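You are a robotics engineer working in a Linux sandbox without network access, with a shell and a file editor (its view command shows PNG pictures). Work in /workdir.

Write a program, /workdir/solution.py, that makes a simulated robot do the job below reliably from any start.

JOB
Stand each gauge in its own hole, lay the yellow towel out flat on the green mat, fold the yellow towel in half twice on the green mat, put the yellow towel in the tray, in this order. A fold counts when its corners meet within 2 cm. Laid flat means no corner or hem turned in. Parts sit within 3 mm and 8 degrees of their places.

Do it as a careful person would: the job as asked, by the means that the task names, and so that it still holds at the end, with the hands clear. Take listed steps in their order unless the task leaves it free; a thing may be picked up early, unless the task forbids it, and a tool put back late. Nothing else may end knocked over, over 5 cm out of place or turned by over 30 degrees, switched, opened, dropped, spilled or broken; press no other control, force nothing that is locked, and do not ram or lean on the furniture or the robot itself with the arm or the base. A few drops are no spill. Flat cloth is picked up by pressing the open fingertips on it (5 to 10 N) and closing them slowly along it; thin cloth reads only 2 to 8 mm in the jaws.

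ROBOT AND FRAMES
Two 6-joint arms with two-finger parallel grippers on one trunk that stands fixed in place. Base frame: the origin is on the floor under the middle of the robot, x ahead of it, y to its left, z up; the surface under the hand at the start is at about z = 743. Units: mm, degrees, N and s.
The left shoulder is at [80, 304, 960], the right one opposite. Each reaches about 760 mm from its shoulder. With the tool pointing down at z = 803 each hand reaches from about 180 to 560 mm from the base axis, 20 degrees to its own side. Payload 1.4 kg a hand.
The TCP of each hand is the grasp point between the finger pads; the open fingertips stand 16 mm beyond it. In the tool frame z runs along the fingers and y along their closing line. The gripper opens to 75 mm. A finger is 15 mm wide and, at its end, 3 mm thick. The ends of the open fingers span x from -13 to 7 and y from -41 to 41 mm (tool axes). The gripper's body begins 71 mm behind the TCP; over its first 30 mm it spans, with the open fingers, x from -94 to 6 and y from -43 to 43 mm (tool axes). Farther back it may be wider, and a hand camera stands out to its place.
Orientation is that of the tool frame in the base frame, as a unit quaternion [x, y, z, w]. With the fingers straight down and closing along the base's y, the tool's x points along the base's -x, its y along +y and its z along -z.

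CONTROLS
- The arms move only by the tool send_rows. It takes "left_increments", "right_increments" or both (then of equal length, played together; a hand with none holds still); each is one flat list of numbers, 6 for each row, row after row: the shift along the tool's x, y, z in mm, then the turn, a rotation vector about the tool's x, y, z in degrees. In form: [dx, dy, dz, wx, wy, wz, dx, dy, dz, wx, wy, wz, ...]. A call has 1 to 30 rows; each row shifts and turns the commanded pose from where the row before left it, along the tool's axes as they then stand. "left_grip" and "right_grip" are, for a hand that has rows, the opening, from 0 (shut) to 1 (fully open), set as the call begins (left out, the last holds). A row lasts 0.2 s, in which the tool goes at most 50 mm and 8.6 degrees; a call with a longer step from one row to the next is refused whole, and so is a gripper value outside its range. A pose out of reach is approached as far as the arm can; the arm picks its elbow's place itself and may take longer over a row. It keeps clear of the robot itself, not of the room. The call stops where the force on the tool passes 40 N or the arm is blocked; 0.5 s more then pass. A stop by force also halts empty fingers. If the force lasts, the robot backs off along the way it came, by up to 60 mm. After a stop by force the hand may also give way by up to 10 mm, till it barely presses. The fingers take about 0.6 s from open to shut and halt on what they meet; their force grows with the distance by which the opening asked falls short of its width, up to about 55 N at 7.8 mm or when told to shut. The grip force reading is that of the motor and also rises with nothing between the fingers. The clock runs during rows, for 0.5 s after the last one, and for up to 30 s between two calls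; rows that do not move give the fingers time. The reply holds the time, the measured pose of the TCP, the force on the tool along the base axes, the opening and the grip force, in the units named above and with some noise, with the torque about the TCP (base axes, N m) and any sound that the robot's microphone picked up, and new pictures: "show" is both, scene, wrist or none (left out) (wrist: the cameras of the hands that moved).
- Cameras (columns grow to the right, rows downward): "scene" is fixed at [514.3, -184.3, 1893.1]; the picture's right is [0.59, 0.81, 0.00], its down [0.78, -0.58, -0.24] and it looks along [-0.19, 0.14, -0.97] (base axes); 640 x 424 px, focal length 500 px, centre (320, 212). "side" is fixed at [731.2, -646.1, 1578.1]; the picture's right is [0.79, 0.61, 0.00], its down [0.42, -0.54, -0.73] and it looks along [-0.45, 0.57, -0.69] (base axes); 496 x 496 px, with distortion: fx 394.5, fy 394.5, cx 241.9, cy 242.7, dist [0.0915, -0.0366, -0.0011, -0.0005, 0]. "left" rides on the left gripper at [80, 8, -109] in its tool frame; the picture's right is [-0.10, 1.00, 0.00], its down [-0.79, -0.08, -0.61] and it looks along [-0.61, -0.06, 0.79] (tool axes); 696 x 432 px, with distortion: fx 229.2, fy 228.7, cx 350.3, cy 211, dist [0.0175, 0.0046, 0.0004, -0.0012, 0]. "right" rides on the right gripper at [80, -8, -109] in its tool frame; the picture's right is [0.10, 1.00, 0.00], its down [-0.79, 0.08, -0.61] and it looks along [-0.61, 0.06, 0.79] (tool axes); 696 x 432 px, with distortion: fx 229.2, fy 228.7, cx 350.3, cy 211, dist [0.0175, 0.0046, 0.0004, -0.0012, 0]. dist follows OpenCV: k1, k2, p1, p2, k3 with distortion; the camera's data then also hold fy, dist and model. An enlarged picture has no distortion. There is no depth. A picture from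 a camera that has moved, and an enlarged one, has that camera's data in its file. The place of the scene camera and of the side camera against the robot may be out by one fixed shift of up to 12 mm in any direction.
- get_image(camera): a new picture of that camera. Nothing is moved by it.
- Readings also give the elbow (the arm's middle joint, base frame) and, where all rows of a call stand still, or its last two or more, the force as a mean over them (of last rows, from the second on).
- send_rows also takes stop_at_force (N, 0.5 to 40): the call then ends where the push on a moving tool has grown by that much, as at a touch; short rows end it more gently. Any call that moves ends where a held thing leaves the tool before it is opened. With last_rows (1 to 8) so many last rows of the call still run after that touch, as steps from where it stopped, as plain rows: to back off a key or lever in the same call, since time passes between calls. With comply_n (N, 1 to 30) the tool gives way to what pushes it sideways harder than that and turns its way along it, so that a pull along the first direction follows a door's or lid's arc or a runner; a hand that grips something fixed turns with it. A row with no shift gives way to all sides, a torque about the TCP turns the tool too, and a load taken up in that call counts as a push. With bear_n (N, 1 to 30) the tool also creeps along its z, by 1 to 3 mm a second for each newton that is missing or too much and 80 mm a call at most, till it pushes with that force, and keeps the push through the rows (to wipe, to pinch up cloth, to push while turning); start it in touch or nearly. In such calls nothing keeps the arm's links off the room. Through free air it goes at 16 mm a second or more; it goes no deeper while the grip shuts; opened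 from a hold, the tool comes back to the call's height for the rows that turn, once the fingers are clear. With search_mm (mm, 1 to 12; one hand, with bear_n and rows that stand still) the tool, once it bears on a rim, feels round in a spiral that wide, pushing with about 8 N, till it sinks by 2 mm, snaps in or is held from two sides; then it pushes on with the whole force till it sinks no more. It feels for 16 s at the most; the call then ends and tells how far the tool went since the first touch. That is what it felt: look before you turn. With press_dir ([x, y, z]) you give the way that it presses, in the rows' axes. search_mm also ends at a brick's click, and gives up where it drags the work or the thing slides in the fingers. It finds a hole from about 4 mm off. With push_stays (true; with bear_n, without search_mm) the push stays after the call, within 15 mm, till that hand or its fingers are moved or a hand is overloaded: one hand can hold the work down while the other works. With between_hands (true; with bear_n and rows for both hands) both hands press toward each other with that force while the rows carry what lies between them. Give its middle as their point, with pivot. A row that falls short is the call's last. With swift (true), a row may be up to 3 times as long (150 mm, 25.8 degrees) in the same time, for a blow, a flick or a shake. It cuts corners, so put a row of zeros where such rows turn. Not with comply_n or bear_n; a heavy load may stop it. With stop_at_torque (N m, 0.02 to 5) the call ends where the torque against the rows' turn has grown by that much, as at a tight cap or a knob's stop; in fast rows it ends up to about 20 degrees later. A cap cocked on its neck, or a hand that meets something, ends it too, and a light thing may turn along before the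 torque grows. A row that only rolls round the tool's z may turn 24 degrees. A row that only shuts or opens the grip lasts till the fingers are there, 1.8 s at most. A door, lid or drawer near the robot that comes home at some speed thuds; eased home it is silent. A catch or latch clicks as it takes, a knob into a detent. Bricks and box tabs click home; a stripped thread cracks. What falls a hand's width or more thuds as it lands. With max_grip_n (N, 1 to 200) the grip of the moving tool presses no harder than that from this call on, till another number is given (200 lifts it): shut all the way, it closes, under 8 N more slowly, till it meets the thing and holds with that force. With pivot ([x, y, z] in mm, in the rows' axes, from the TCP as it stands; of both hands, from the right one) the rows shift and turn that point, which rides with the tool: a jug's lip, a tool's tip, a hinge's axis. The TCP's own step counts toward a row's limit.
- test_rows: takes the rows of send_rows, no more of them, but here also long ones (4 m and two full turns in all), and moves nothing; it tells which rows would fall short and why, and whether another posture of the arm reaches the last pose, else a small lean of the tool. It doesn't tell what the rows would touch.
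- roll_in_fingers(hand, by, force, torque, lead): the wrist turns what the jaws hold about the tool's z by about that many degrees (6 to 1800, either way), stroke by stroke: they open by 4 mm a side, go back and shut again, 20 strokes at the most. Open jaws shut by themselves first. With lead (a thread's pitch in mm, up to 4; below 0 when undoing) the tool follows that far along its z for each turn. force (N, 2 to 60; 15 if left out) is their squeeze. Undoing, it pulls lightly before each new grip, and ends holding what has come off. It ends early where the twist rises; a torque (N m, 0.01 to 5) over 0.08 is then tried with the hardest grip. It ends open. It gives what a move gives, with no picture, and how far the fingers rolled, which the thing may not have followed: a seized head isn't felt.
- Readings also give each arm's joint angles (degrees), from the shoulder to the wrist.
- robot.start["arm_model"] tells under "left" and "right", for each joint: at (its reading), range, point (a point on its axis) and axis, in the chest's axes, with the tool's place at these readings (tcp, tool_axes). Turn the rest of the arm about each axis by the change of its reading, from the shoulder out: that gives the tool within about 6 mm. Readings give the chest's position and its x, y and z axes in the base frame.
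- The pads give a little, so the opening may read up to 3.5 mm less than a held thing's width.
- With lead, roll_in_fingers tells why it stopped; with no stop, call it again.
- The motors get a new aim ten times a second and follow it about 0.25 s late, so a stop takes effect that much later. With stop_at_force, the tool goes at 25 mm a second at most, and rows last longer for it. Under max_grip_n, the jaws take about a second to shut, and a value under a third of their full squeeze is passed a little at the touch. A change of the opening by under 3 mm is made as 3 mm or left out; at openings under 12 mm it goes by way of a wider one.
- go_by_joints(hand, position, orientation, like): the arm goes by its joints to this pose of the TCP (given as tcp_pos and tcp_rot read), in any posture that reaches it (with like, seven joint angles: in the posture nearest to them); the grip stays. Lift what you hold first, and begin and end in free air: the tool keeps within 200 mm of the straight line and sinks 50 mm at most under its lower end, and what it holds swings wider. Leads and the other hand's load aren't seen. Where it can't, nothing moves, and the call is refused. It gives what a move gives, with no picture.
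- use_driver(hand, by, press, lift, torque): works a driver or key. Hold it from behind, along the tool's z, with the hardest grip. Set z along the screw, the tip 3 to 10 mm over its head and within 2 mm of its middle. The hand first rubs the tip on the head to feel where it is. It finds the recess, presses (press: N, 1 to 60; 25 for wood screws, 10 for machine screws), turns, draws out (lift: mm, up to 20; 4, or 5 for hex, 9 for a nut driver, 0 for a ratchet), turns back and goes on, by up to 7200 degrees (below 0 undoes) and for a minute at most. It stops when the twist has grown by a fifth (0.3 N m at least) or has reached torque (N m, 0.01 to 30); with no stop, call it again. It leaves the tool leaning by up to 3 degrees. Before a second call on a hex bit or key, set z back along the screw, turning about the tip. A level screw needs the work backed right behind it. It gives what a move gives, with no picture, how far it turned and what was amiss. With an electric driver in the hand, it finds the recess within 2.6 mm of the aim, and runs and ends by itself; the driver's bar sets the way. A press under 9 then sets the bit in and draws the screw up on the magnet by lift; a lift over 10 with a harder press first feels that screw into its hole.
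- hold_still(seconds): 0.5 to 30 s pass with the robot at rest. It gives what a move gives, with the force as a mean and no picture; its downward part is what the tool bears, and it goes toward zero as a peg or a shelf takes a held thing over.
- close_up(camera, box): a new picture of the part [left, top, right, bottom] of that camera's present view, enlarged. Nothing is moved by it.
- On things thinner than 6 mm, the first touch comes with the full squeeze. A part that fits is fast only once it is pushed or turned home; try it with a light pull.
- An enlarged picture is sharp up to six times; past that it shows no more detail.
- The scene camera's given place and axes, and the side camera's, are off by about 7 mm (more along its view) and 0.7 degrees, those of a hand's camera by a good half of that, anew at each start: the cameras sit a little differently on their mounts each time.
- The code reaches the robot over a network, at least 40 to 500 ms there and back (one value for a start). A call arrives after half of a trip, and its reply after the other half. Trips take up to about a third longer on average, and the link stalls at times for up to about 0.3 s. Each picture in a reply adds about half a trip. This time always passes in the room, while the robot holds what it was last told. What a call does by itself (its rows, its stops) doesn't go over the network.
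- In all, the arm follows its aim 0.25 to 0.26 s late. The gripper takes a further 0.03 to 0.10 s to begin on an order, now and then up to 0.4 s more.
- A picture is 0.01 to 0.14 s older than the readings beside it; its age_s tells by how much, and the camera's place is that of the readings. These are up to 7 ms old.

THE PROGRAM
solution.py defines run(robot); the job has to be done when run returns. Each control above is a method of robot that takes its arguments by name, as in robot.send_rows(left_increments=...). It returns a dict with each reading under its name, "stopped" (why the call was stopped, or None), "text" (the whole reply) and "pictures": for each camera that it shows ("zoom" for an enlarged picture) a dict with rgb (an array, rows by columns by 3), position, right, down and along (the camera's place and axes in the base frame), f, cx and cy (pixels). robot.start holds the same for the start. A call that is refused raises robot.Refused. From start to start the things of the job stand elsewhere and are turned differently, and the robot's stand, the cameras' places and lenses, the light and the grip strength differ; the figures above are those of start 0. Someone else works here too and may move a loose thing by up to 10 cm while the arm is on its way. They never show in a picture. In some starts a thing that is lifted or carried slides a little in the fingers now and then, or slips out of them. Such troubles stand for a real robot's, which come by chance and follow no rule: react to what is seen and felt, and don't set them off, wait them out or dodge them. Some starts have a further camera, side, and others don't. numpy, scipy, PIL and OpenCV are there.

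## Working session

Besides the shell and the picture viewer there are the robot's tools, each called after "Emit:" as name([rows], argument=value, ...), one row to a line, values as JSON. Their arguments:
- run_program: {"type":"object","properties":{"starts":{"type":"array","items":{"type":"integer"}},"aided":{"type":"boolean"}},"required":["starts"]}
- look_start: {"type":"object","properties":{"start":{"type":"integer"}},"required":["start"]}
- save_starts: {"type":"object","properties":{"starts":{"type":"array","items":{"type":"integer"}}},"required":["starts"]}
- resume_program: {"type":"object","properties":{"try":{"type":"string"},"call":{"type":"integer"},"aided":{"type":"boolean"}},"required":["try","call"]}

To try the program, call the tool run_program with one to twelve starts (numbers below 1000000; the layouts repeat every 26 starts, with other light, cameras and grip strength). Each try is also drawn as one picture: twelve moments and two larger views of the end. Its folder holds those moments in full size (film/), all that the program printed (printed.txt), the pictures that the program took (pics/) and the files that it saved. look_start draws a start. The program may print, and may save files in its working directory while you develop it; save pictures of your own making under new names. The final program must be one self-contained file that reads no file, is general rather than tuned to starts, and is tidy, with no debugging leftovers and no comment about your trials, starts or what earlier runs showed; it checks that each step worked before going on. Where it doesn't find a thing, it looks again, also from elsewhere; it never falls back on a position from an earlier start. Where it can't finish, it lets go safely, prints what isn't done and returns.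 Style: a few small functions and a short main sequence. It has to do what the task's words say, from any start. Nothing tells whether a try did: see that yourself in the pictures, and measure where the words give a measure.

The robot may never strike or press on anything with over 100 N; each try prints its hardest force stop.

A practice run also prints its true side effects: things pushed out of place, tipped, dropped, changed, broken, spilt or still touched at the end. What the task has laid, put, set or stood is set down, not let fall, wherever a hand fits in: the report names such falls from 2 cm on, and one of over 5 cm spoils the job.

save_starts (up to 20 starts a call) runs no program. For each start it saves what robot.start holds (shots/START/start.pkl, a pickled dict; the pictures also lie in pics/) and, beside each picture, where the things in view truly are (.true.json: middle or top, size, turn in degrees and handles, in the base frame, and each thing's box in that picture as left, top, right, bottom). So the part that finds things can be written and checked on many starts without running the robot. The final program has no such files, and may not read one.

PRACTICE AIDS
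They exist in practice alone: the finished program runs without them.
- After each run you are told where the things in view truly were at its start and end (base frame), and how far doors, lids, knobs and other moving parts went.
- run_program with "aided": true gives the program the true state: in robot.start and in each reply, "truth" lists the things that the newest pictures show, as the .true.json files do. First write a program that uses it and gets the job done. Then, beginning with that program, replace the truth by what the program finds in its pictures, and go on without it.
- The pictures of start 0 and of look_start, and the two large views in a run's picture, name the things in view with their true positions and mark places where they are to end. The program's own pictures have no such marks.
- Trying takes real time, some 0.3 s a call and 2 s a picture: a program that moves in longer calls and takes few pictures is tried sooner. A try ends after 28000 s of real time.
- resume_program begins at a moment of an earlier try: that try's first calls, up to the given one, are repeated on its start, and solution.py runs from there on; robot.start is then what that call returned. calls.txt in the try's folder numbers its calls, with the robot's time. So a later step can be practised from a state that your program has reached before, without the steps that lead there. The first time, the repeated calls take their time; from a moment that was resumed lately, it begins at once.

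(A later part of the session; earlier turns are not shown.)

View /workdir/v/a.png

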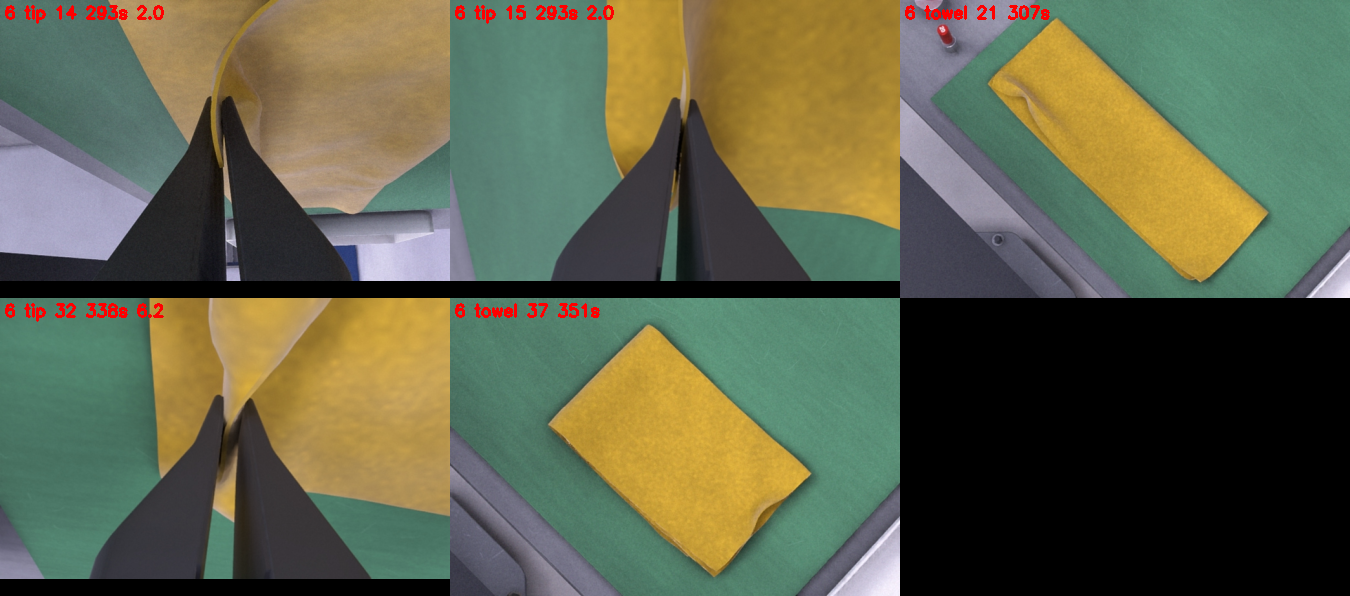

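```bash
cd /workdir; ls; wc -l src/*; cat build.sh; cat src/a_core.py
```

```text
__pycache__
around.pkl
bl.pkl
build.sh
cal.pkl
cam.py
kin.py
last.py
lib.py
mont.py
mv.py
mv2.py
pics
poses.pkl
res.sh
runs
shots
show.py
show2.py
solution.py
src
src_ctx3
start0
state
t1.py
t10.py
t11.py
t12.py
t13.py
t14.py
t15.py
t16.py
t17.py
t18.py
t19.py
t2.py
t20.py
t21.py
t22.py
t23.py
t24.py
t25.py
t26.py
t27.py
t28.py
t29.py
t3.py
t30.py
t31.py
t32.py
t33.py
t34.py
t35.py
t36.py
t4.py
t40.py
t41.py
t42.py
t43.py
t44.py
t5.py
t6.py
t7.py
t8.py
t9.py
tab.py
v
vs.py
   448 src/a_core.py
   132 src/b_calib.py
     7 src/c_plan.py
   173 src/d_see.py
    73 src/dev.py
   452 src/e_gauges.py
   288 src/f_towel.py
    87 src/w0.py
    16 src/w1.py
    29 src/w2.py
    80 src/w3.py
    72 src/w4.py
    40 src/w5.py
    25 src/x1.py
    56 src/x2.py
    18 src/x3.py
    55 src/x4.py
    31 src/x5.py
     7 src/x6.py
    25 src/y0.py
    59 src/y1.py
   104 src/y2.py
    21 src/y3.py
    17 src/y4.py
    32 src/z1.py
    14 src/z2.py
     6 src/z3.py
    15 src/z4.py
     8 src/z5.py
    11 src/z6.py
  2401 total
#!/bin/bash
cd /workdir/src; cat "$@" > ../solution.py; python3 -m py_compile ../solution.py
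from itertools import permutations, product

import cv2
import numpy as np
from scipy import ndimage
from scipy.optimize import least_squares, linear_sum_assignment
from scipy.spatial.transform import Rotation

TABLE_Z, MAT_Z, MAT_HALF = 740.0, 743.0, 260.0
UP = np.array([0.0, 0.0, 1.0])


class Failed(Exception):
    """A step could not be done."""


# ---------------------------------------------------------------- geometry

def rot(x=0.0, y=0.0, z=0.0):
    return cv2.Rodrigues(np.radians([x, y, z]).astype(float))[0]


def rotvec(R):
    """Rotation vector in degrees, exact for tiny turns too."""
    v = np.array([R[2, 1] - R[1, 2], R[0, 2] - R[2, 0], R[1, 0] - R[0, 1]]) / 2
    if np.trace(R) > 2.99:
        return np.degrees(v * (1 + v @ v / 6))
    return np.degrees(cv2.Rodrigues(R)[0].ravel())


def frame(p=(0, 0, 0), R=None):
    T = np.eye(4)
    T[:3, 3] = p
    T[:3, :3] = np.eye(3) if R is None else R
    return T


def twist(x):
    return frame(x[:3], rot(*x[3:6]))


def flat(x, y, yaw, z=0.0):
    return frame((x, y, z), rot(z=yaw))


def inv(T):
    return frame(-T[:3, :3].T @ T[:3, 3], T[:3, :3].T)


def apply(T, points):
    return np.asarray(points, float) @ T[:3, :3].T + T[:3, 3]


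def shifted(T, by):
    return frame(T[:3, 3] + by, T[:3, :3])


def blend(A, B, t):
    turn = rot(*(t * rotvec(A[:3, :3].T @ B[:3, :3])))
    return frame(A[:3, 3] + t * (B[:3, 3] - A[:3, 3]), A[:3, :3] @ turn)


def unit(v):
    return v / (np.linalg.norm(v, axis=-1, keepdims=True) + 1e-12)


def dist(a, b):
    return np.linalg.norm(np.subtract(a, b), axis=-1)


def heading(v):
    return np.degrees(np.arctan2(v[1], v[0]))


def toward(angle):
    return np.array([np.cos(np.radians(angle)), np.sin(np.radians(angle))])


def wrap(angle):
    return (angle + 180) % 360 - 180


def tool(p, yaw=0.0, tilt=0.0):
    """Tool pose with level jaws, the fingers leaning by tilt from straight down toward yaw."""
    return frame(p, rot(z=yaw) @ rot(y=-tilt) @ np.diag([-1.0, 1.0, -1.0]))


# ---------------------------------------------------------------- cameras

class View:
    """A picture with the pose of its camera."""

    def __init__(self, pic):
        self.rgb = pic["rgb"]
        u, _, vt = np.linalg.svd(np.array([pic["right"], pic["down"], pic["along"]]).T)
        self.pose = self.read = frame(pic["position"], u @ vt)
        self.f = pic["f"]
        self.K = np.array([[self.f, 0, pic["cx"]], [0, pic.get("fy", self.f), pic["cy"]], [0, 0, 1.0]])
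        self.dist = np.array(pic.get("dist", np.zeros(5)), float)

    @property
    def eye(self):
        return self.pose[:3, 3]

    def pixels(self, points, pose=None):
        p = apply(inv(self.pose if pose is None else pose), points)
        x, y = p[..., 0] / np.maximum(p[..., 2], 1), p[..., 1] / np.maximum(p[..., 2], 1)
        k1, k2, p1, p2, k3 = self.dist
        r = np.minimum(x * x + y * y, 6.0)
        g = 1 + r * (k1 + r * (k2 + r * k3))
        u, v = x * g + 2 * p1 * x * y + p2 * (r + 2 * x * x), y * g + p1 * (r + 2 * y * y) + 2 * p2 * x * y
        return np.stack([self.f * u + self.K[0, 2] - 0.5, self.K[1, 1] * v + self.K[1, 2] - 0.5], -1)

    def rays(self, pixels):
        """Unit rays in the camera's own axes."""
        n = cv2.undistortPoints(np.asarray(pixels, float).reshape(-1, 1, 2) + 0.5, self.K, self.dist).reshape(-1, 2)
        return unit(np.c_[n, np.ones(len(n))])

    def on_level(self, pixels, z):
        d = self.rays(pixels) @ self.pose[:3, :3].T
        return self.eye + d * ((z - self.eye[2]) / np.minimum(d[:, 2], -1e-3))[:, None]

    def shows(self, pixels, margin=0):
        size = np.array(self.rgb.shape[1::-1])
        return ((pixels >= margin) & (pixels <= size - 1 - margin)).all(-1)

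    def from_above(self, image, centre, half, z, step):
        """The image laid onto a level plane: columns along x, rows along y."""
        g = np.arange(-half, half, step)
        x, y = np.meshgrid(g + centre[0], g + centre[1])
        m = self.pixels(np.dstack([x, y, np.full_like(x, z)])).astype(np.float32)
        return cv2.remap(image, m[..., 0], m[..., 1], cv2.INTER_LINEAR)


def sample(image, pixels):
    return ndimage.map_coordinates(image, [pixels[..., 1], pixels[..., 0]], order=1, mode="nearest")


class Colours:
    """Masks of the things' colours in a picture."""

    def __init__(self, rgb, blur=0.8):
        r, g, b = cv2.GaussianBlur(rgb.astype(np.float32), (0, 0), blur).transpose(2, 0, 1)
        self.light = (r + g + b) / 3
        total = r + g + b + 15
        self.greenness, self.warmth = (g - (r + b) / 2) / total, (r - b) / total
        self.redness, self.yellowness = (r - g) / total, (g - b) / total
        self.green = (self.greenness > 0.04) & (self.redness < -0.04)
        self.red = (self.redness > 0.22) & (self.yellowness < 0.08)
        self.yellow = (self.yellowness > 0.15) & (self.redness > 0)
        self.oak = (self.warmth > 0.06) & (self.yellowness > 0.015) & (self.redness > 0) & ~self.red & ~self.yellow


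def blobs(mask, least):
    """The connected parts of a mask, the largest first."""
    _, labels, stats, _ = cv2.connectedComponentsWithStats(mask.astype(np.uint8))
    order = 1 + np.argsort(-stats[1:, cv2.CC_STAT_AREA])
    return [labels == i for i in order if stats[i, cv2.CC_STAT_AREA] >= least]


def outline(mask):
    contours, _ = cv2.findContours(mask.astype(np.uint8), cv2.RETR_EXTERNAL, cv2.CHAIN_APPROX_NONE)
    return max(contours, key=cv2.contourArea)[:, 0].astype(float)


def find_edges(field, pixels, normals, reach):
    """Where the field falls most steeply along each normal: the pixels, and by how much it falls."""
    s = np.arange(-reach - 1, reach + 1.01, 0.25)
    values = sample(field, pixels[:, None] + s[:, None] * normals[:, None])
    fall = values[:, :-8] - values[:, 8:]
    near = np.abs(np.arange(fall.shape[1]) - fall.argmax(1)[:, None]) < 7
    weight = np.clip(fall - 0.6 * fall.max(1, keepdims=True), 0, None) * near
    return pixels + normals * (weight @ s[4:-4] / (weight.sum(1) + 1e-9))[:, None], fall.max(1)


# ---------------------------------------------------------------- arms

SHOULDER_OUT, UPPER_ARM, FOREARM, WRIST_DROP, ELBOW_STRAIGHT = 20.0, 264.0, 252.3, 74.0, 13.76
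WRIST_IN_TOOL = np.array([-44.0, 0.0, -166.3])
JOINT_LOW = np.array([-140.0, -80.0, 29.0, -86.0, -86.0, -116.0])
JOINT_HIGH = np.array([140.0, 115.0, 170.0, 86.0, 86.0, 116.0])
PLAY = np.array([0.165, 0, 0, 0, 0, 0])  # degrees by which a joint trails its motor
SOFTNESS = np.array([0.72, 0.72, 0.72, 5.7, 5.7, 5.7])  # degrees for each N m
BEAM = (flat(50, 0, 0), (112, 432), 0, 885)
# Balls (x, y, z, radius) in the tool frame that cover the fingers, the gripper's body, the wrist and the camera.
HAND = np.array([(x, side * y, z, r) for side in (1, -1) for x, y, z, r in (
    (3, 14, 12, 5), (-9, 14, 12, 5), (-5, 16, -5, 11), (-10, 20, -35, 16), (-15, 30, -75, 22), (-65, 25, -90, 30))]
    + [(-44, 0, -130, 40), (-44, 0, -166, 45), (30, 4, -109, 10), (55, 6, -109, 8), (80, 8, -109, 17)], float)


def clearance(T, things, balls=HAND):
    """The least gap between the hand and the things, each an upright rounded box: (place, half size, radius, top)."""
    centres, gaps = apply(T, balls[:, :3]), []
    for place, half, radius, top in things:
        out = np.linalg.norm(np.maximum(np.abs(apply(inv(place), centres)[:, :2]) - half, 0), axis=1) - radius
        gaps.append(np.hypot(np.maximum(out, 0), np.maximum(centres[:, 2] - top, 0)))
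    return (np.array(gaps) - balls[:, 3]).min()


class Arm:
    """Kinematics of one arm. Its errors: six joint offsets, a shift of its base, and the seat of its camera."""

    def __init__(self, name, start):
        self.name = name
        self.side = 1 if name == "left" else -1
        points = np.add(start["arm_model"][name]["point"], start["chest position"])
        self.base = np.r_[points[0, :2], points[1, 2]]
        self.errors, self.command, self.held, self.load, self.sag = np.zeros(15), None, None, 0.0, np.zeros(6)
        self.usual, self.lately, self.run, self.q = np.zeros((2, 6)), np.zeros((2, 6)), np.zeros(6), np.zeros(6)
        self.read(start)
        self.mount = inv(self.forward(self.motors)) @ View(start["pictures"][name]).read

    def read(self, reply):
        turn = Rotation.from_quat(reply[self.name + "_tcp_rot"]).as_matrix()
        self.follow(frame(reply[self.name + "_tcp_pos"], turn))
        self.width, self.angles = reply[self.name + "_width"], list(reply[self.name + "_joint angles"])

    def follow(self, T):
        """Takes in the tool's pose as the motors tell it."""
        self.motors = self.solve(T)
        self.q = np.clip(self.q, self.motors - PLAY, self.motors + PLAY)

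    def forward(self, q):
        a, b, c = np.radians([q[1], q[1] + q[2] - ELBOW_STRAIGHT, q[1] + q[2] + q[3] - 180])
        out = SHOULDER_OUT + UPPER_ARM * np.sin(a) + FOREARM * np.sin(b) - WRIST_DROP * np.sin(c)
        up = UPPER_ARM * np.cos(a) + FOREARM * np.cos(b) - WRIST_DROP * np.cos(c)
        R = rot(z=q[0]) @ rot(y=np.degrees(c)) @ rot(x=q[4]) @ rot(z=q[5]) @ np.diag([-1.0, 1.0, -1.0])
        return frame(self.base + np.r_[out * toward(q[0]), up] - R @ WRIST_IN_TOOL, R)

    def solve(self, T):
        wrist = apply(T, WRIST_IN_TOOL) - self.base
        M = rot(z=-heading(wrist)) @ T[:3, :3] @ np.diag([-1.0, 1.0, -1.0])
        pitch = np.arctan2(M[0, 2], M[2, 2])
        out = np.hypot(*wrist[:2]) - SHOULDER_OUT + WRIST_DROP * np.sin(pitch)
        up = wrist[2] + WRIST_DROP * np.cos(pitch)
        cosine = (out ** 2 + up ** 2 - UPPER_ARM ** 2 - FOREARM ** 2) / (2 * UPPER_ARM * FOREARM)
        bend = np.arccos(np.clip(cosine, -1, 1))
        lift = np.arctan2(out, up) - np.arctan2(FOREARM * np.sin(bend), UPPER_ARM + FOREARM * np.cos(bend))
        q = np.degrees([0, lift, bend, pitch - lift - bend, -np.arcsin(np.clip(M[1, 2], -1, 1)),
                        np.arctan2(M[1, 0], M[1, 1])])
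        return q + [heading(wrist), 0, ELBOW_STRAIGHT - 100 * max(cosine - 1, 0), 180 - ELBOW_STRAIGHT, 0, 0]

    def true_pose(self, q, errors):
        return shifted(self.forward(q + errors[:6]), errors[6:9])

    def true_camera(self, q, errors):
        return self.true_pose(q, errors) @ self.mount @ twist(errors[9:])

    @property
    def pose(self):
        return self.true_pose(self.q, self.errors)

    @property
    def at(self):
        return self.pose[:3, 3]

    def joints(self, T):
        return self.solve(shifted(T, -self.errors[6:9])) - self.errors[:6]

    def margin(self, *poses):
        """Degrees left to the nearest joint limit."""
        q = np.array([self.joints(T) for T in poses])
        return min((q - JOINT_LOW).min(), (JOINT_HIGH - q).min())

    def upright(self, p, yaw, least=0):
        """The pose at p with the least tilt that the arm takes with ease."""
        poses = [tool(p, yaw, tilt) for tilt in range(least, 95, 5)]
        return max(poses, key=lambda T: min(self.margin(T), 4))

    def bearing(self, p):
        return heading(np.subtract(p[:2], self.base[:2]))

    def lead(self, q, way):
        """Degrees by which each joint's aim has to lie ahead of it to move it that way (1 or -1)."""
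        out = dist(apply(self.forward(q), WRIST_IN_TOOL)[:2], self.base[:2]) / 500
        friction = np.array([0.42, 0.1 + 1.8 * out, 0.95, 1.25, 1.15, 0.8])
        return way * (friction + PLAY) - [0, 0.25, 0.2, 0.15, 0, 0] + np.where(way > 0, *(self.usual + self.lately))

    def aims(self, path):
        """Joint aims that make the joints follow the path in spite of their friction and the load."""
        aims, last, lead = [self.command], self.q, np.clip(self.command - self.sag - self.q, -4, 4)
        for q in np.clip(path, JOINT_LOW, JOINT_HIGH):
            way, share = np.where(q > last, 1, -1), np.minimum(np.abs(q - last) / 0.1, 1)
            self.lately = self.lately * np.exp(-np.abs(q - last) / 3)
            self.run = np.where(way * self.run > 0, self.run, self.run * (1 - share)) + q - last
            lead = lead + share * (self.lead(q, way) - lead)
            levers = np.degrees([self.forward(q + turn)[2, 3] - self.forward(q)[2, 3] for turn in np.eye(6)]) / 1000
            self.sag = SOFTNESS * levers * self.load
            aims.append(q + lead + self.sag)
            last = q
        self.command, self.q = aims[-1], last - self.run
        return aims

    def learn(self, before):
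        """After a free move, the joints that moved show how much lead they take."""
        way = np.where(self.run > 0, 1, -1)
        more = np.clip(self.command - self.sag - self.q - self.lead(self.q, way), -0.8, 0.8)
        sure = ((np.abs(self.q - before) > 0.15) | (more * way > 0)) & (np.abs(self.run) > 0.1)
        sure = np.array([way > 0, way < 0]) & sure
        self.lately = self.lately + sure * more
        lasting = 0.15 * sure * self.lately
        self.usual, self.lately = self.usual + lasting, self.lately - lasting


def steps_between(A, B, mm, degrees):
    return max(dist(A[:3, 3], B[:3, 3]) / mm, np.linalg.norm(rotvec(A[:3, :3].T @ B[:3, :3])) / degrees)


def eased(path):
    """The path from its second point on, slowing down at the end."""
    return path[1:-1] + [path[-1] + share * (path[-2] - path[-1]) for share in (0.4, 0.1, 0)]


def row(A, B):
    step = inv(A) @ B
    return [float(v) for v in np.r_[step[:3, 3], rotvec(step[:3, :3])]]


class Rig:
    """The robot: two arms, their cameras and the fixed cameras."""

    def __init__(self, robot):
        self.robot = robot
        self.left, self.right = self.arms = [Arm(name, robot.start) for name in ("left", "right")]
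        self.plain = {name: View(pic) for name, pic in robot.start["pictures"].items()}
        self.fixed = {name: view.read for name, view in self.plain.items() if name in ("scene", "side")}
        self.mat = None

    def call(self, control, **arguments):
        reply = getattr(self.robot, control)(**arguments)
        for arm in self.arms:
            arm.read(reply)
        return reply

    def camera(self, name):
        arm = self.left if name == "left" else self.right
        return self.fixed[name] if name in self.fixed else arm.true_camera(arm.q, arm.errors)

    def look(self, camera, around=None, margin=8):
        """A picture; with points given, enlarged to the part that shows them."""
        if around is None:
            view = View(self.robot.get_image(camera=camera)["pictures"][camera])
        else:
            pixels = self.plain[camera].pixels(around, self.camera(camera))
            size = np.array(self.plain[camera].rgb.shape[1::-1])
            middle = np.clip((pixels.min(0) + pixels.max(0)) / 2, 0, size)
            half = np.maximum((pixels.max(0) - pixels.min(0)) / 2 + margin, size / 12)
            box = np.r_[np.maximum(middle - half, 0), np.minimum(middle + half, size)]
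            view = View(self.robot.close_up(camera=camera, box=[int(v) for v in box])["pictures"]["zoom"])
        for arm in self.arms:
            if arm.name == camera:
                arm.follow(view.read @ inv(arm.mount))
                view.q = arm.q
        view.pose = self.camera(camera)
        return view

    def take_command(self, arm):
        """Aims the arm at where it stands, so that the pose which the rows start from is known."""
        T, arm.command = arm.forward(arm.q + arm.sag), arm.q + arm.sag
        try:
            self.call("go_by_joints", hand=arm.name, position=T[:3, 3].tolist(), like=arm.angles,
                      orientation=Rotation.from_matrix(T[:3, :3]).as_quat().tolist())
        except self.robot.Refused as e:
            DEBUG('refused', e)

    def play(self, paths, grips=None, rest=2, pressing=False, **options):
        """Runs joint paths of equal length, one point a row."""
        for arm in paths:
            if arm.command is None:
                self.take_command(arm)
        if rest:
            paths = {arm: eased([arm.q] + path) for arm, path in paths.items()}
        before = {arm: arm.q for arm in paths}
        aims = {arm: arm.aims(path) for arm, path in paths.items()}
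        rows = {arm: [] for arm in paths}
        for k in range(len(next(iter(paths.values())))):
            ends = {arm: (arm.forward(q[k]), arm.forward(q[k + 1])) for arm, q in aims.items()}
            n = 1 + int(max(steps_between(A, B, 49, 8.4) for A, B in ends.values()))
            for arm, (A, B) in ends.items():
                rows[arm] += [row(blend(A, B, i / n), blend(A, B, (i + 1) / n)) for i in range(n)]
        for arm in paths:
            rows[arm] += [[0.0] * 6] * rest
        for arm, width in (grips or {}).items():
            options[arm.name + "_grip"] = float(np.clip(width / 75, 0, 1))
        for k in range(0, len(next(iter(rows.values()))), 30):
            part = {arm.name + "_increments": sum(r[k:k + 30], []) for arm, r in rows.items()}
            stopped = self.call("send_rows", **part, **options)["stopped"]
            if stopped:
                for arm in paths:
                    arm.command = None
                raise Failed(stopped)
        for arm, path in paths.items():
            DEBUG_MOVE(arm, paths[arm], rest, pressing)
        off = {arm: np.abs(arm.q - np.clip(path[-1], JOINT_LOW, JOINT_HIGH)).max() for arm, path in paths.items()}
        if max(off.values()) > 15:
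            DEBUG('held back', off.values())
            for arm in paths:
                arm.command = None
            raise Failed("an arm was held back")
        for arm in paths if rest and not pressing else ():
            if off[arm] < 2.5:
                arm.learn(before[arm])
            else:
                OUT('astray', arm.name, paths[arm][-1], arm.q - paths[arm][-1])
                arm.command = None

    def move(self, routes, speed=200.0, wiggle=0.0, **options):
        """Takes each hand straight from pose to pose of its route, all in step, swaying sideways by wiggle mm."""
        paths, last = {arm: [] for arm in routes}, {arm: arm.pose for arm in routes}
        for k in range(len(next(iter(routes.values())))):
            n = 1 + int(max(steps_between(last[arm], r[k], speed / 5, speed / 28) for arm, r in routes.items()))
            for arm, route in routes.items():
                paths[arm] += [arm.joints(blend(last[arm], route[k], (i + 1) / n)) for i in range(n)]
                last[arm] = route[k]
        for arm, path in paths.items():
            for k, q in enumerate(path[:-1]):
                q[0] += (-1) ** (k // 2) * np.degrees(wiggle / dist(arm.at[:2], arm.base[:2]))
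        self.play(paths, **options)

    def swing(self, goals, degrees=7.0, **options):
        """Takes the hands to their goals by turning each joint evenly, without dipping or nearing the robot's beam."""
        turns = {arm: arm.joints(T) - arm.q for arm, T in goals.items()}
        shares = np.linspace(0, 1, 2 + int(np.abs(list(turns.values())).max() / degrees))[1:]
        paths = {arm: [] for arm in goals}
        for arm, goal in goals.items():
            gap = min(30, clearance(arm.pose, [BEAM]), clearance(goal, [BEAM]))
            for t in shares:
                T = arm.true_pose(arm.q + t * turns[arm], arm.errors)
                dip = (1 - t) * arm.at[2] + t * goal[2, 3] - T[2, 3]
                lifts = [shifted(T, (max(dip, 0) + lift) * UP) for lift in range(0, 100, 10)]
                paths[arm].append(arm.joints(next((T for T in lifts if clearance(T, [BEAM]) > gap - 1), lifts[-1])))
        self.play(paths, **options)

    def settle(self, goals, within=1.5, tries=3):
        """Takes out what is left of the hands' errors after a move."""
        for _ in range(tries):
            off = {arm: [T] for arm, T in goals.items() if steps_between(arm.pose, T, within, within * 0.7) > 1}
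            if off:
                self.move(off, 60, rest=1)

    def grip(self, widths, rows=4, **options):
        """Sets the jaws while the hands stand still."""
        still = {arm.name + "_increments": [0.0] * 6 * rows for arm in widths}
        grips = {arm.name + "_grip": float(np.clip(w / 75, 0, 1)) for arm, w in widths.items() if w is not None}
        reply = self.call("send_rows", **still, **grips, **options)
        for arm in widths if reply["stopped"] else ():
            arm.command, arm.load, arm.sag = None, 0.0, np.zeros(6)
        return reply
```

```bash
cd /workdir; cat src/f_towel.py
```

```text
# ---------------------------------------------------------------- seeing the towel

LONG, SHORT, CLOTH_Z = 398.0, 266.0, MAT_Z + 1


def normal(v):
    return np.stack([-v[..., 1], v[..., 0]], -1)


def cross(a, b):
    return (normal(a) * b).sum(-1)


def angle_between(a, b):
    return np.degrees(np.arctan2(cross(a, b), (a * b).sum(-1)))


def fit_line(points):
    """A point of the line that best fits the points, its direction from the first to the last, and their scatter."""
    middle = points.mean(0)
    along = np.linalg.svd(points - middle, full_matrices=False)[2][0]
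    return middle, along * np.sign(along @ (points[-1] - points[0]) + 1e-9), cross(along, points - middle).std()


def crossing(a, b):
    return a[0] + a[1] * cross(b[0] - a[0], b[1]) / (cross(a[1], b[1]) + 1e-9)


def towel_mask(rgb):
    colours = Colours(rgb)
    parts = blobs((colours.warmth > 0.1) & ~colours.red, 30)
    best = max(parts, key=lambda part: colours.yellow[part].sum(), default=None)
    return best if best is not None and colours.yellow[best].mean() > 0.3 else None


class Corner:
    """A corner of the towel's outline, and how much it looks like one of the towel's own that lies flat."""

    def __init__(self, towel, index):
        self.index, rim = index, np.roll(towel.rim, -index, axis=0)
        lines = fit_line(rim[4:32]), fit_line(rim[-4:-32:-1])
        self.sides = [line[1] for line in lines]
        self.inward, self.angle = unit(sum(self.sides)), angle_between(*self.sides)
        self.blunt = dist(crossing(*lines), rim[np.arange(-6, 7)]).min()
        self.at = crossing(*lines) if self.blunt < 3 else rim[0]
        near = [self.at + a * self.sides[0] + b * self.sides[1] for a in range(5, 50, 3) for b in range(5, 55 - a, 3)]
        shade, slope = towel.shading(np.array(near))
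        self.features = np.array([abs(self.angle - 90), self.blunt, max(line[2] for line in lines), shade.std(), slope.max()])
        self.worth = 4 - np.minimum(self.features * [0.1, 0.5, 1.5, 10, 25], 3).sum()


class Towel:
    """The towel's outline on the mat, anticlockwise in steps of a millimetre, with its shading and its corners."""

    def __init__(self, view, mask):
        self.view, rim = view, view.on_level(outline(mask), CLOTH_Z)[:, :2]
        rim = ndimage.gaussian_filter1d(rim, 1.5, axis=0, mode="wrap")
        area = cross(rim, np.roll(rim, -1, axis=0)).sum() / 2
        rim = rim[::int(np.sign(area))]
        length = np.r_[0, np.cumsum(dist(rim[1:], rim[:-1]))]
        self.rim = np.c_[[np.interp(np.arange(length[-1]), length, part) for part in rim.T]].T
        self.open = abs(area) / (LONG * SHORT)
        self.middle = view.on_level(np.argwhere(mask).mean(0)[::-1], CLOTH_Z)[0, :2]
        scale = view.f / dist(view.eye, np.r_[self.middle, CLOTH_Z])
        self.shade = np.log(cv2.GaussianBlur(view.rgb[..., 0].astype(np.float32), (0, 0), 1.3 * scale) + 10)
        self.slope = np.hypot(*np.gradient(self.shade)) * scale
        bend = self.bend(14)
        peaks = np.flatnonzero((bend > 40) & (bend == ndimage.maximum_filter1d(bend, 31, mode="wrap")))
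        self.corners = [Corner(self, index) for index in peaks]

    def bend(self, reach):
        return angle_between(self.rim - np.roll(self.rim, reach, axis=0), np.roll(self.rim, -reach, axis=0) - self.rim)

    def shading(self, points):
        pixels = self.view.pixels(np.c_[points, np.full(len(points), CLOTH_Z)])
        return sample(self.shade, pixels), sample(self.slope, pixels)

    def edge(self, a, b):
        """The length of the outline from one corner on to another, and its sharpest bend between them."""
        length = (b.index - a.index) % len(self.rim)
        return length, np.abs(np.roll(self.bend(10), -a.index)[18:max(length - 18, 19)]).max()


def see_towel(rig):
    """Parks the arms and looks at the towel."""
    rig.swing({arm: parked(arm) for arm in rig.arms})
    for camera in list(rig.fixed) * 2:
        view = rig.look(camera, rectangle((MAT_HALF + 100, MAT_HALF + 260), MAT_Z) + np.r_[rig.mat[0], rig.mat[1] - 100, 0])
        mask = towel_mask(view.rgb)
        if mask is not None:
            view = rig.look(camera, view.on_level(outline(mask), CLOTH_Z))
            mask = towel_mask(view.rgb)
        if mask is not None:
            towel = Towel(view, mask)
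            KEEP('towel', view); TRUE_TOWEL(towel)
            return towel
    raise Failed("the towel was not found")


# ---------------------------------------------------------------- holding the towel

TIP = np.array([3.0, 0.0, 16.0])


def tip(arm):
    return apply(arm.pose, TIP)


def tip_pose(p, yaw, tilt, roll=0.0):
    return tool(p, yaw, tilt) @ frame(R=rot(x=roll)) @ frame(-TIP)


def holding(arm, p, yaw, least=0):
    """The pose with the fingertips at p and the least tilt that the arm takes with ease."""
    return max((tip_pose(p, yaw, tilt) for tilt in range(least, 95, 5)), key=lambda T: min(arm.margin(T), 7))


def limbs(arm, T):
    """Balls that cover the hand and the forearm at this pose."""
    q, wrist = arm.joints(T), apply(T, WRIST_IN_TOOL)
    elbow = arm.base + np.r_[(SHOULDER_OUT + UPPER_ARM * toward(q[1])[1]) * toward(q[0]), UPPER_ARM * toward(q[1])[0]]
    joint = apply(frame(wrist, rot(z=q[0]) @ rot(y=q[1] + q[2] + q[3] - 180)), WRIST_DROP * UP)
    forearm = [np.r_[joint + t * (elbow - joint), 78] for t in np.linspace(0, 1, 6)]
    return np.vstack([np.c_[apply(T, HAND[:, :3]), HAND[:, 3]], forearm])


def apart(poses):
    """The least gap between the two arms."""
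    a, b = [limbs(arm, T) for arm, T in poses.items()]
    return (dist(a[:, None, :3], b[:, :3]) - a[:, None, 3] - b[:, 3]).min()


def pinch_poses(rig, arm, p, inward, turns=(0, 15, -15, 30, -30), roll=3.0):
    """Poses for a pinch at p that closes along the given way, the outer finger a little lower; each with its worth."""
    options = []
    for way in (1, -1):
        for turn in turns:
            poses = [tip_pose(np.r_[p, MAT_Z], heading(inward) + 90 * way + turn, tilt, roll * way) for tilt in range(0, 55, 5)]
            worths = [min(arm.margin(T, shifted(T, 40 * UP)) - 2, clearance(T, rig.things) - 8, 6) - k / 2 for k, T in enumerate(poses)]
            options.append((max(worths) - abs(turn) / 12 - 2 * (way != arm.side), poses[int(np.argmax(worths))]))
    return [option for option in options if option[0] > -6]


def press(rig, poses, opening, force):
    """Sets the open fingertips on the mat, or on the cloth that lies there."""
    rig.swing({arm: above(arm, T, T[2, 3] + 85) for arm, T in poses.items()}, grips=dict.fromkeys(poses, opening), rest=1)
    rig.move({arm: [shifted(T, 20 * UP)] for arm, T in poses.items()}, 100, rest=1)
    rig.move({arm: [shifted(T, 8 * UP)] for arm, T in poses.items()}, 40, rest=1)
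    for load, depth in ((0.5, 0), (force / 2, 1), (force, 2)):
        for arm in poses:
            arm.load = -load
        rig.move({arm: [shifted(T, -depth * UP)] for arm, T in poses.items()}, 15, pressing=True, rest=0)


def pinch(rig, poses, opening):
    press(rig, poses, opening, 7.0)
    for a in poses: tipview(rig, a)
    rig.grip(dict.fromkeys(poses, 0), 6, max_grip_n=GRIP)
    for arm in poses:
        arm.load = 0.0
        OUT(' pinch', arm.name, arm.width, tip(arm) - apply(poses[arm], TIP), 'tilt', np.degrees(np.arccos(-poses[arm][2, 2])))
    if min(arm.width for arm in poses) < 1:
        raise Failed("the fingers missed the towel")
    rig.move({arm: [above(arm, arm.pose, arm.at[2] + 45)] for arm in poses}, 80, rest=0)


def release(rig, arms):
    rig.grip(dict.fromkeys(arms, 40), 2)
    for arm in arms:
        arm.load = 0.0
    rig.move({arm: [above(arm, arm.pose, arm.at[2] + 70)] for arm in arms}, 120, rest=0)


# ---------------------------------------------------------------- laying the towel out

def pair_worth(towel, a, b):
    """How likely two corners are to be the ends of one edge, a long one being worth more."""
    span = dist(a.at, b.at)
    length, bend = min(towel.edge(a, b), towel.edge(b, a))
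    plain = np.clip((45 - bend) / 20, 0, 1)
    long = 3 * np.exp(-((span - LONG + 15) / 30) ** 2) + 2 * plain * np.exp(-((length - LONG + 15) / 40) ** 2)
    short = 2.5 * plain * np.exp(-((length - SHORT + 10) / 35) ** 2)
    return min(a.worth, 2) + min(b.worth, 2) + max(long, short) - 3 * (span > LONG + 25)


def corner_poses(rig, arm, corner):
    return pinch_poses(rig, arm, corner.at + INSET * corner.inward, corner.inward)


def lifted(rig, span, way):
    """Where the hands hold the towel up for stretching: x, y, z, their distance, and how far they are turned in."""
    return [400, np.clip(0, rig.mat[1] - 45, rig.mat[1] + 45), 1000, max(span - 10, 200), 40 if way > 0 else 10]


def passes(start, end):
    """Whether the arms keep clear of each other when they swing from these poses to those."""
    joints = {arm: (arm.joints(start[arm]), arm.joints(end[arm])) for arm in start}
    return all(apart({arm: arm.true_pose(a + t * (b - a), arm.errors) for arm, (a, b) in joints.items()}) > 20
               for t in np.linspace(0, 1, 8))


def plan_pair(rig, towel):
    """The best two corners to take: their worth, the hands' poses, and the way to trail the towel (1 is away)."""
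    poses = {(arm, corner): corner_poses(rig, arm, corner) for arm in rig.arms for corner in towel.corners}
    options = []
    for a, b in permutations(towel.corners, 2):
        worth, span = pair_worth(towel, a, b), dist(a.at, b.at) - 50
        way = -1 if span > 270 and cross(b.at - a.at, towel.middle - a.at) > 0 else 1
        options += [(worth + min(first, second) / 4 + (first + second) / 16, {rig.left: A, rig.right: B}, way, span)
                    for (first, A), (second, B) in product(poses[rig.left, a], poses[rig.right, b])]
    for worth, both, way, span in sorted(options, key=lambda option: -option[0]):
        if worth < -3 or apart(both) > 20 and passes(both, both_at(rig, *lifted(rig, span, way))):
            return worth, both, way
    return -np.inf, None, 1


def both_at(rig, x, y, z, span, turn):
    return {arm: holding(arm, (x, y + arm.side * span / 2, z), -turn * arm.side, 25 * (turn > 0)) for arm in rig.arms}


def both_along(rig, points):
    poses = [both_at(rig, *point) for point in points]
    return {arm: [pose[arm] for pose in poses] for arm in rig.arms}


def stretch(rig, way):
    """Lifts the towel and draws the hands apart till it holds them back. Gives their distance then."""
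    x, y, z, span, turn = lifted(rig, dist(tip(rig.left), tip(rig.right)), way)
    rig.swing(both_at(rig, x, y, z, span, turn), degrees=6, pressing=True)
    for span in np.arange(span + 20, 480, 25):
        rig.move(both_along(rig, [(x, y, z, span, turn)]), 80, pressing=True, rest=1)
        reached = dist(tip(rig.left), tip(rig.right))
        OUT('  stretch', span, reached, [a.width for a in rig.arms])
        if span - reached > 14:
            break
    return max(reached - 4, 195)


def lay_by_two(rig, way):
    """Stretches the towel between the hands and lays it down, trailing it over the mat."""
    near, span = max(rig.mat[0] - MAT_HALF + 15, 285), stretch(rig, way)
    hang = np.interp(span, (230, 330, 370, 410), (LONG, SHORT, SHORT, 230)) - 27
    way = 1 if hang > 300 else way
    y = rig.mat[1] + np.clip(-rig.mat[1], *np.multiply((-1, 1), max(MAT_HALF - span / 2 - 45, 0)))
    start, end = (near - 25, min(near + hang, 625)) if way > 0 else (near + hang + 55, near + 27)
    OUT(' LAY', span, hang, way, y)
    rig.swing(both_at(rig, start, y, MAT_Z + hang + 35, span, 45 * (way > 0)), degrees=6, pressing=True)
    TRUE_HANG(rig)
    points = [(start + t * (end - start), y, MAT_Z + max((1 - 1.08 * t) * hang + 15, 14), span, 45 * way * max(way, t)) for t in np.linspace(0.1, 1, 10)]
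    rig.move(both_along(rig, points), 130, pressing=True)
    OUT(' laid', [tip(a) for a in rig.arms])
    release(rig, rig.arms)


def drag_by_one(rig, towel):
    """Takes the best corner with one hand, or else the towel's middle, and trails the towel across the mat."""
    options = [(min(corner.worth, 2) + worth / 4, arm, T) for corner in towel.corners for arm in rig.arms
               for worth, T in corner_poses(rig, arm, corner)]
    options += [(worth / 4 - 5, arm, T) for arm in rig.arms for way in ((0, 1), (1, 0)) for worth, T in pinch_poses(rig, arm, towel.middle, way)]
    if not options:
        raise Failed("the towel is out of reach")
    _, arm, T = max(options, key=lambda option: option[0])
    pinch(rig, {arm: T}, OPENING)
    x, y = max(rig.mat[0] - MAT_HALF + 130, 380), np.clip(0, rig.mat[1] - 45, rig.mat[1] + 45)
    route = [(x, y - arm.side * (190 - 390 * t), 1180 - min(t * 450, 420)) for t in np.linspace(0, 1, 10)]
    route = [holding(arm, p, arm.bearing(p)) for p in route]
    rig.swing({arm: route[0]}, degrees=6)
    rig.move({arm: route[1:]}, 150)
    release(rig, [arm])


def lay_out(rig):
    for _ in range(LAYS):
        towel = see_towel(rig)
        try:
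            worth, poses, way = plan_pair(rig, towel)
            OUT('PAIR', worth, poses and [TRUE_CORNER(T) for T in poses.values()], way)
            if worth > 0:
                pinch(rig, poses, OPENING)
                lay_by_two(rig, way)
            else:
                drag_by_one(rig, towel)
        except Failed as trouble:
            OUT('TROUBLE', str(trouble)[:80])
            release(rig, rig.arms)
    see_towel(rig)
```

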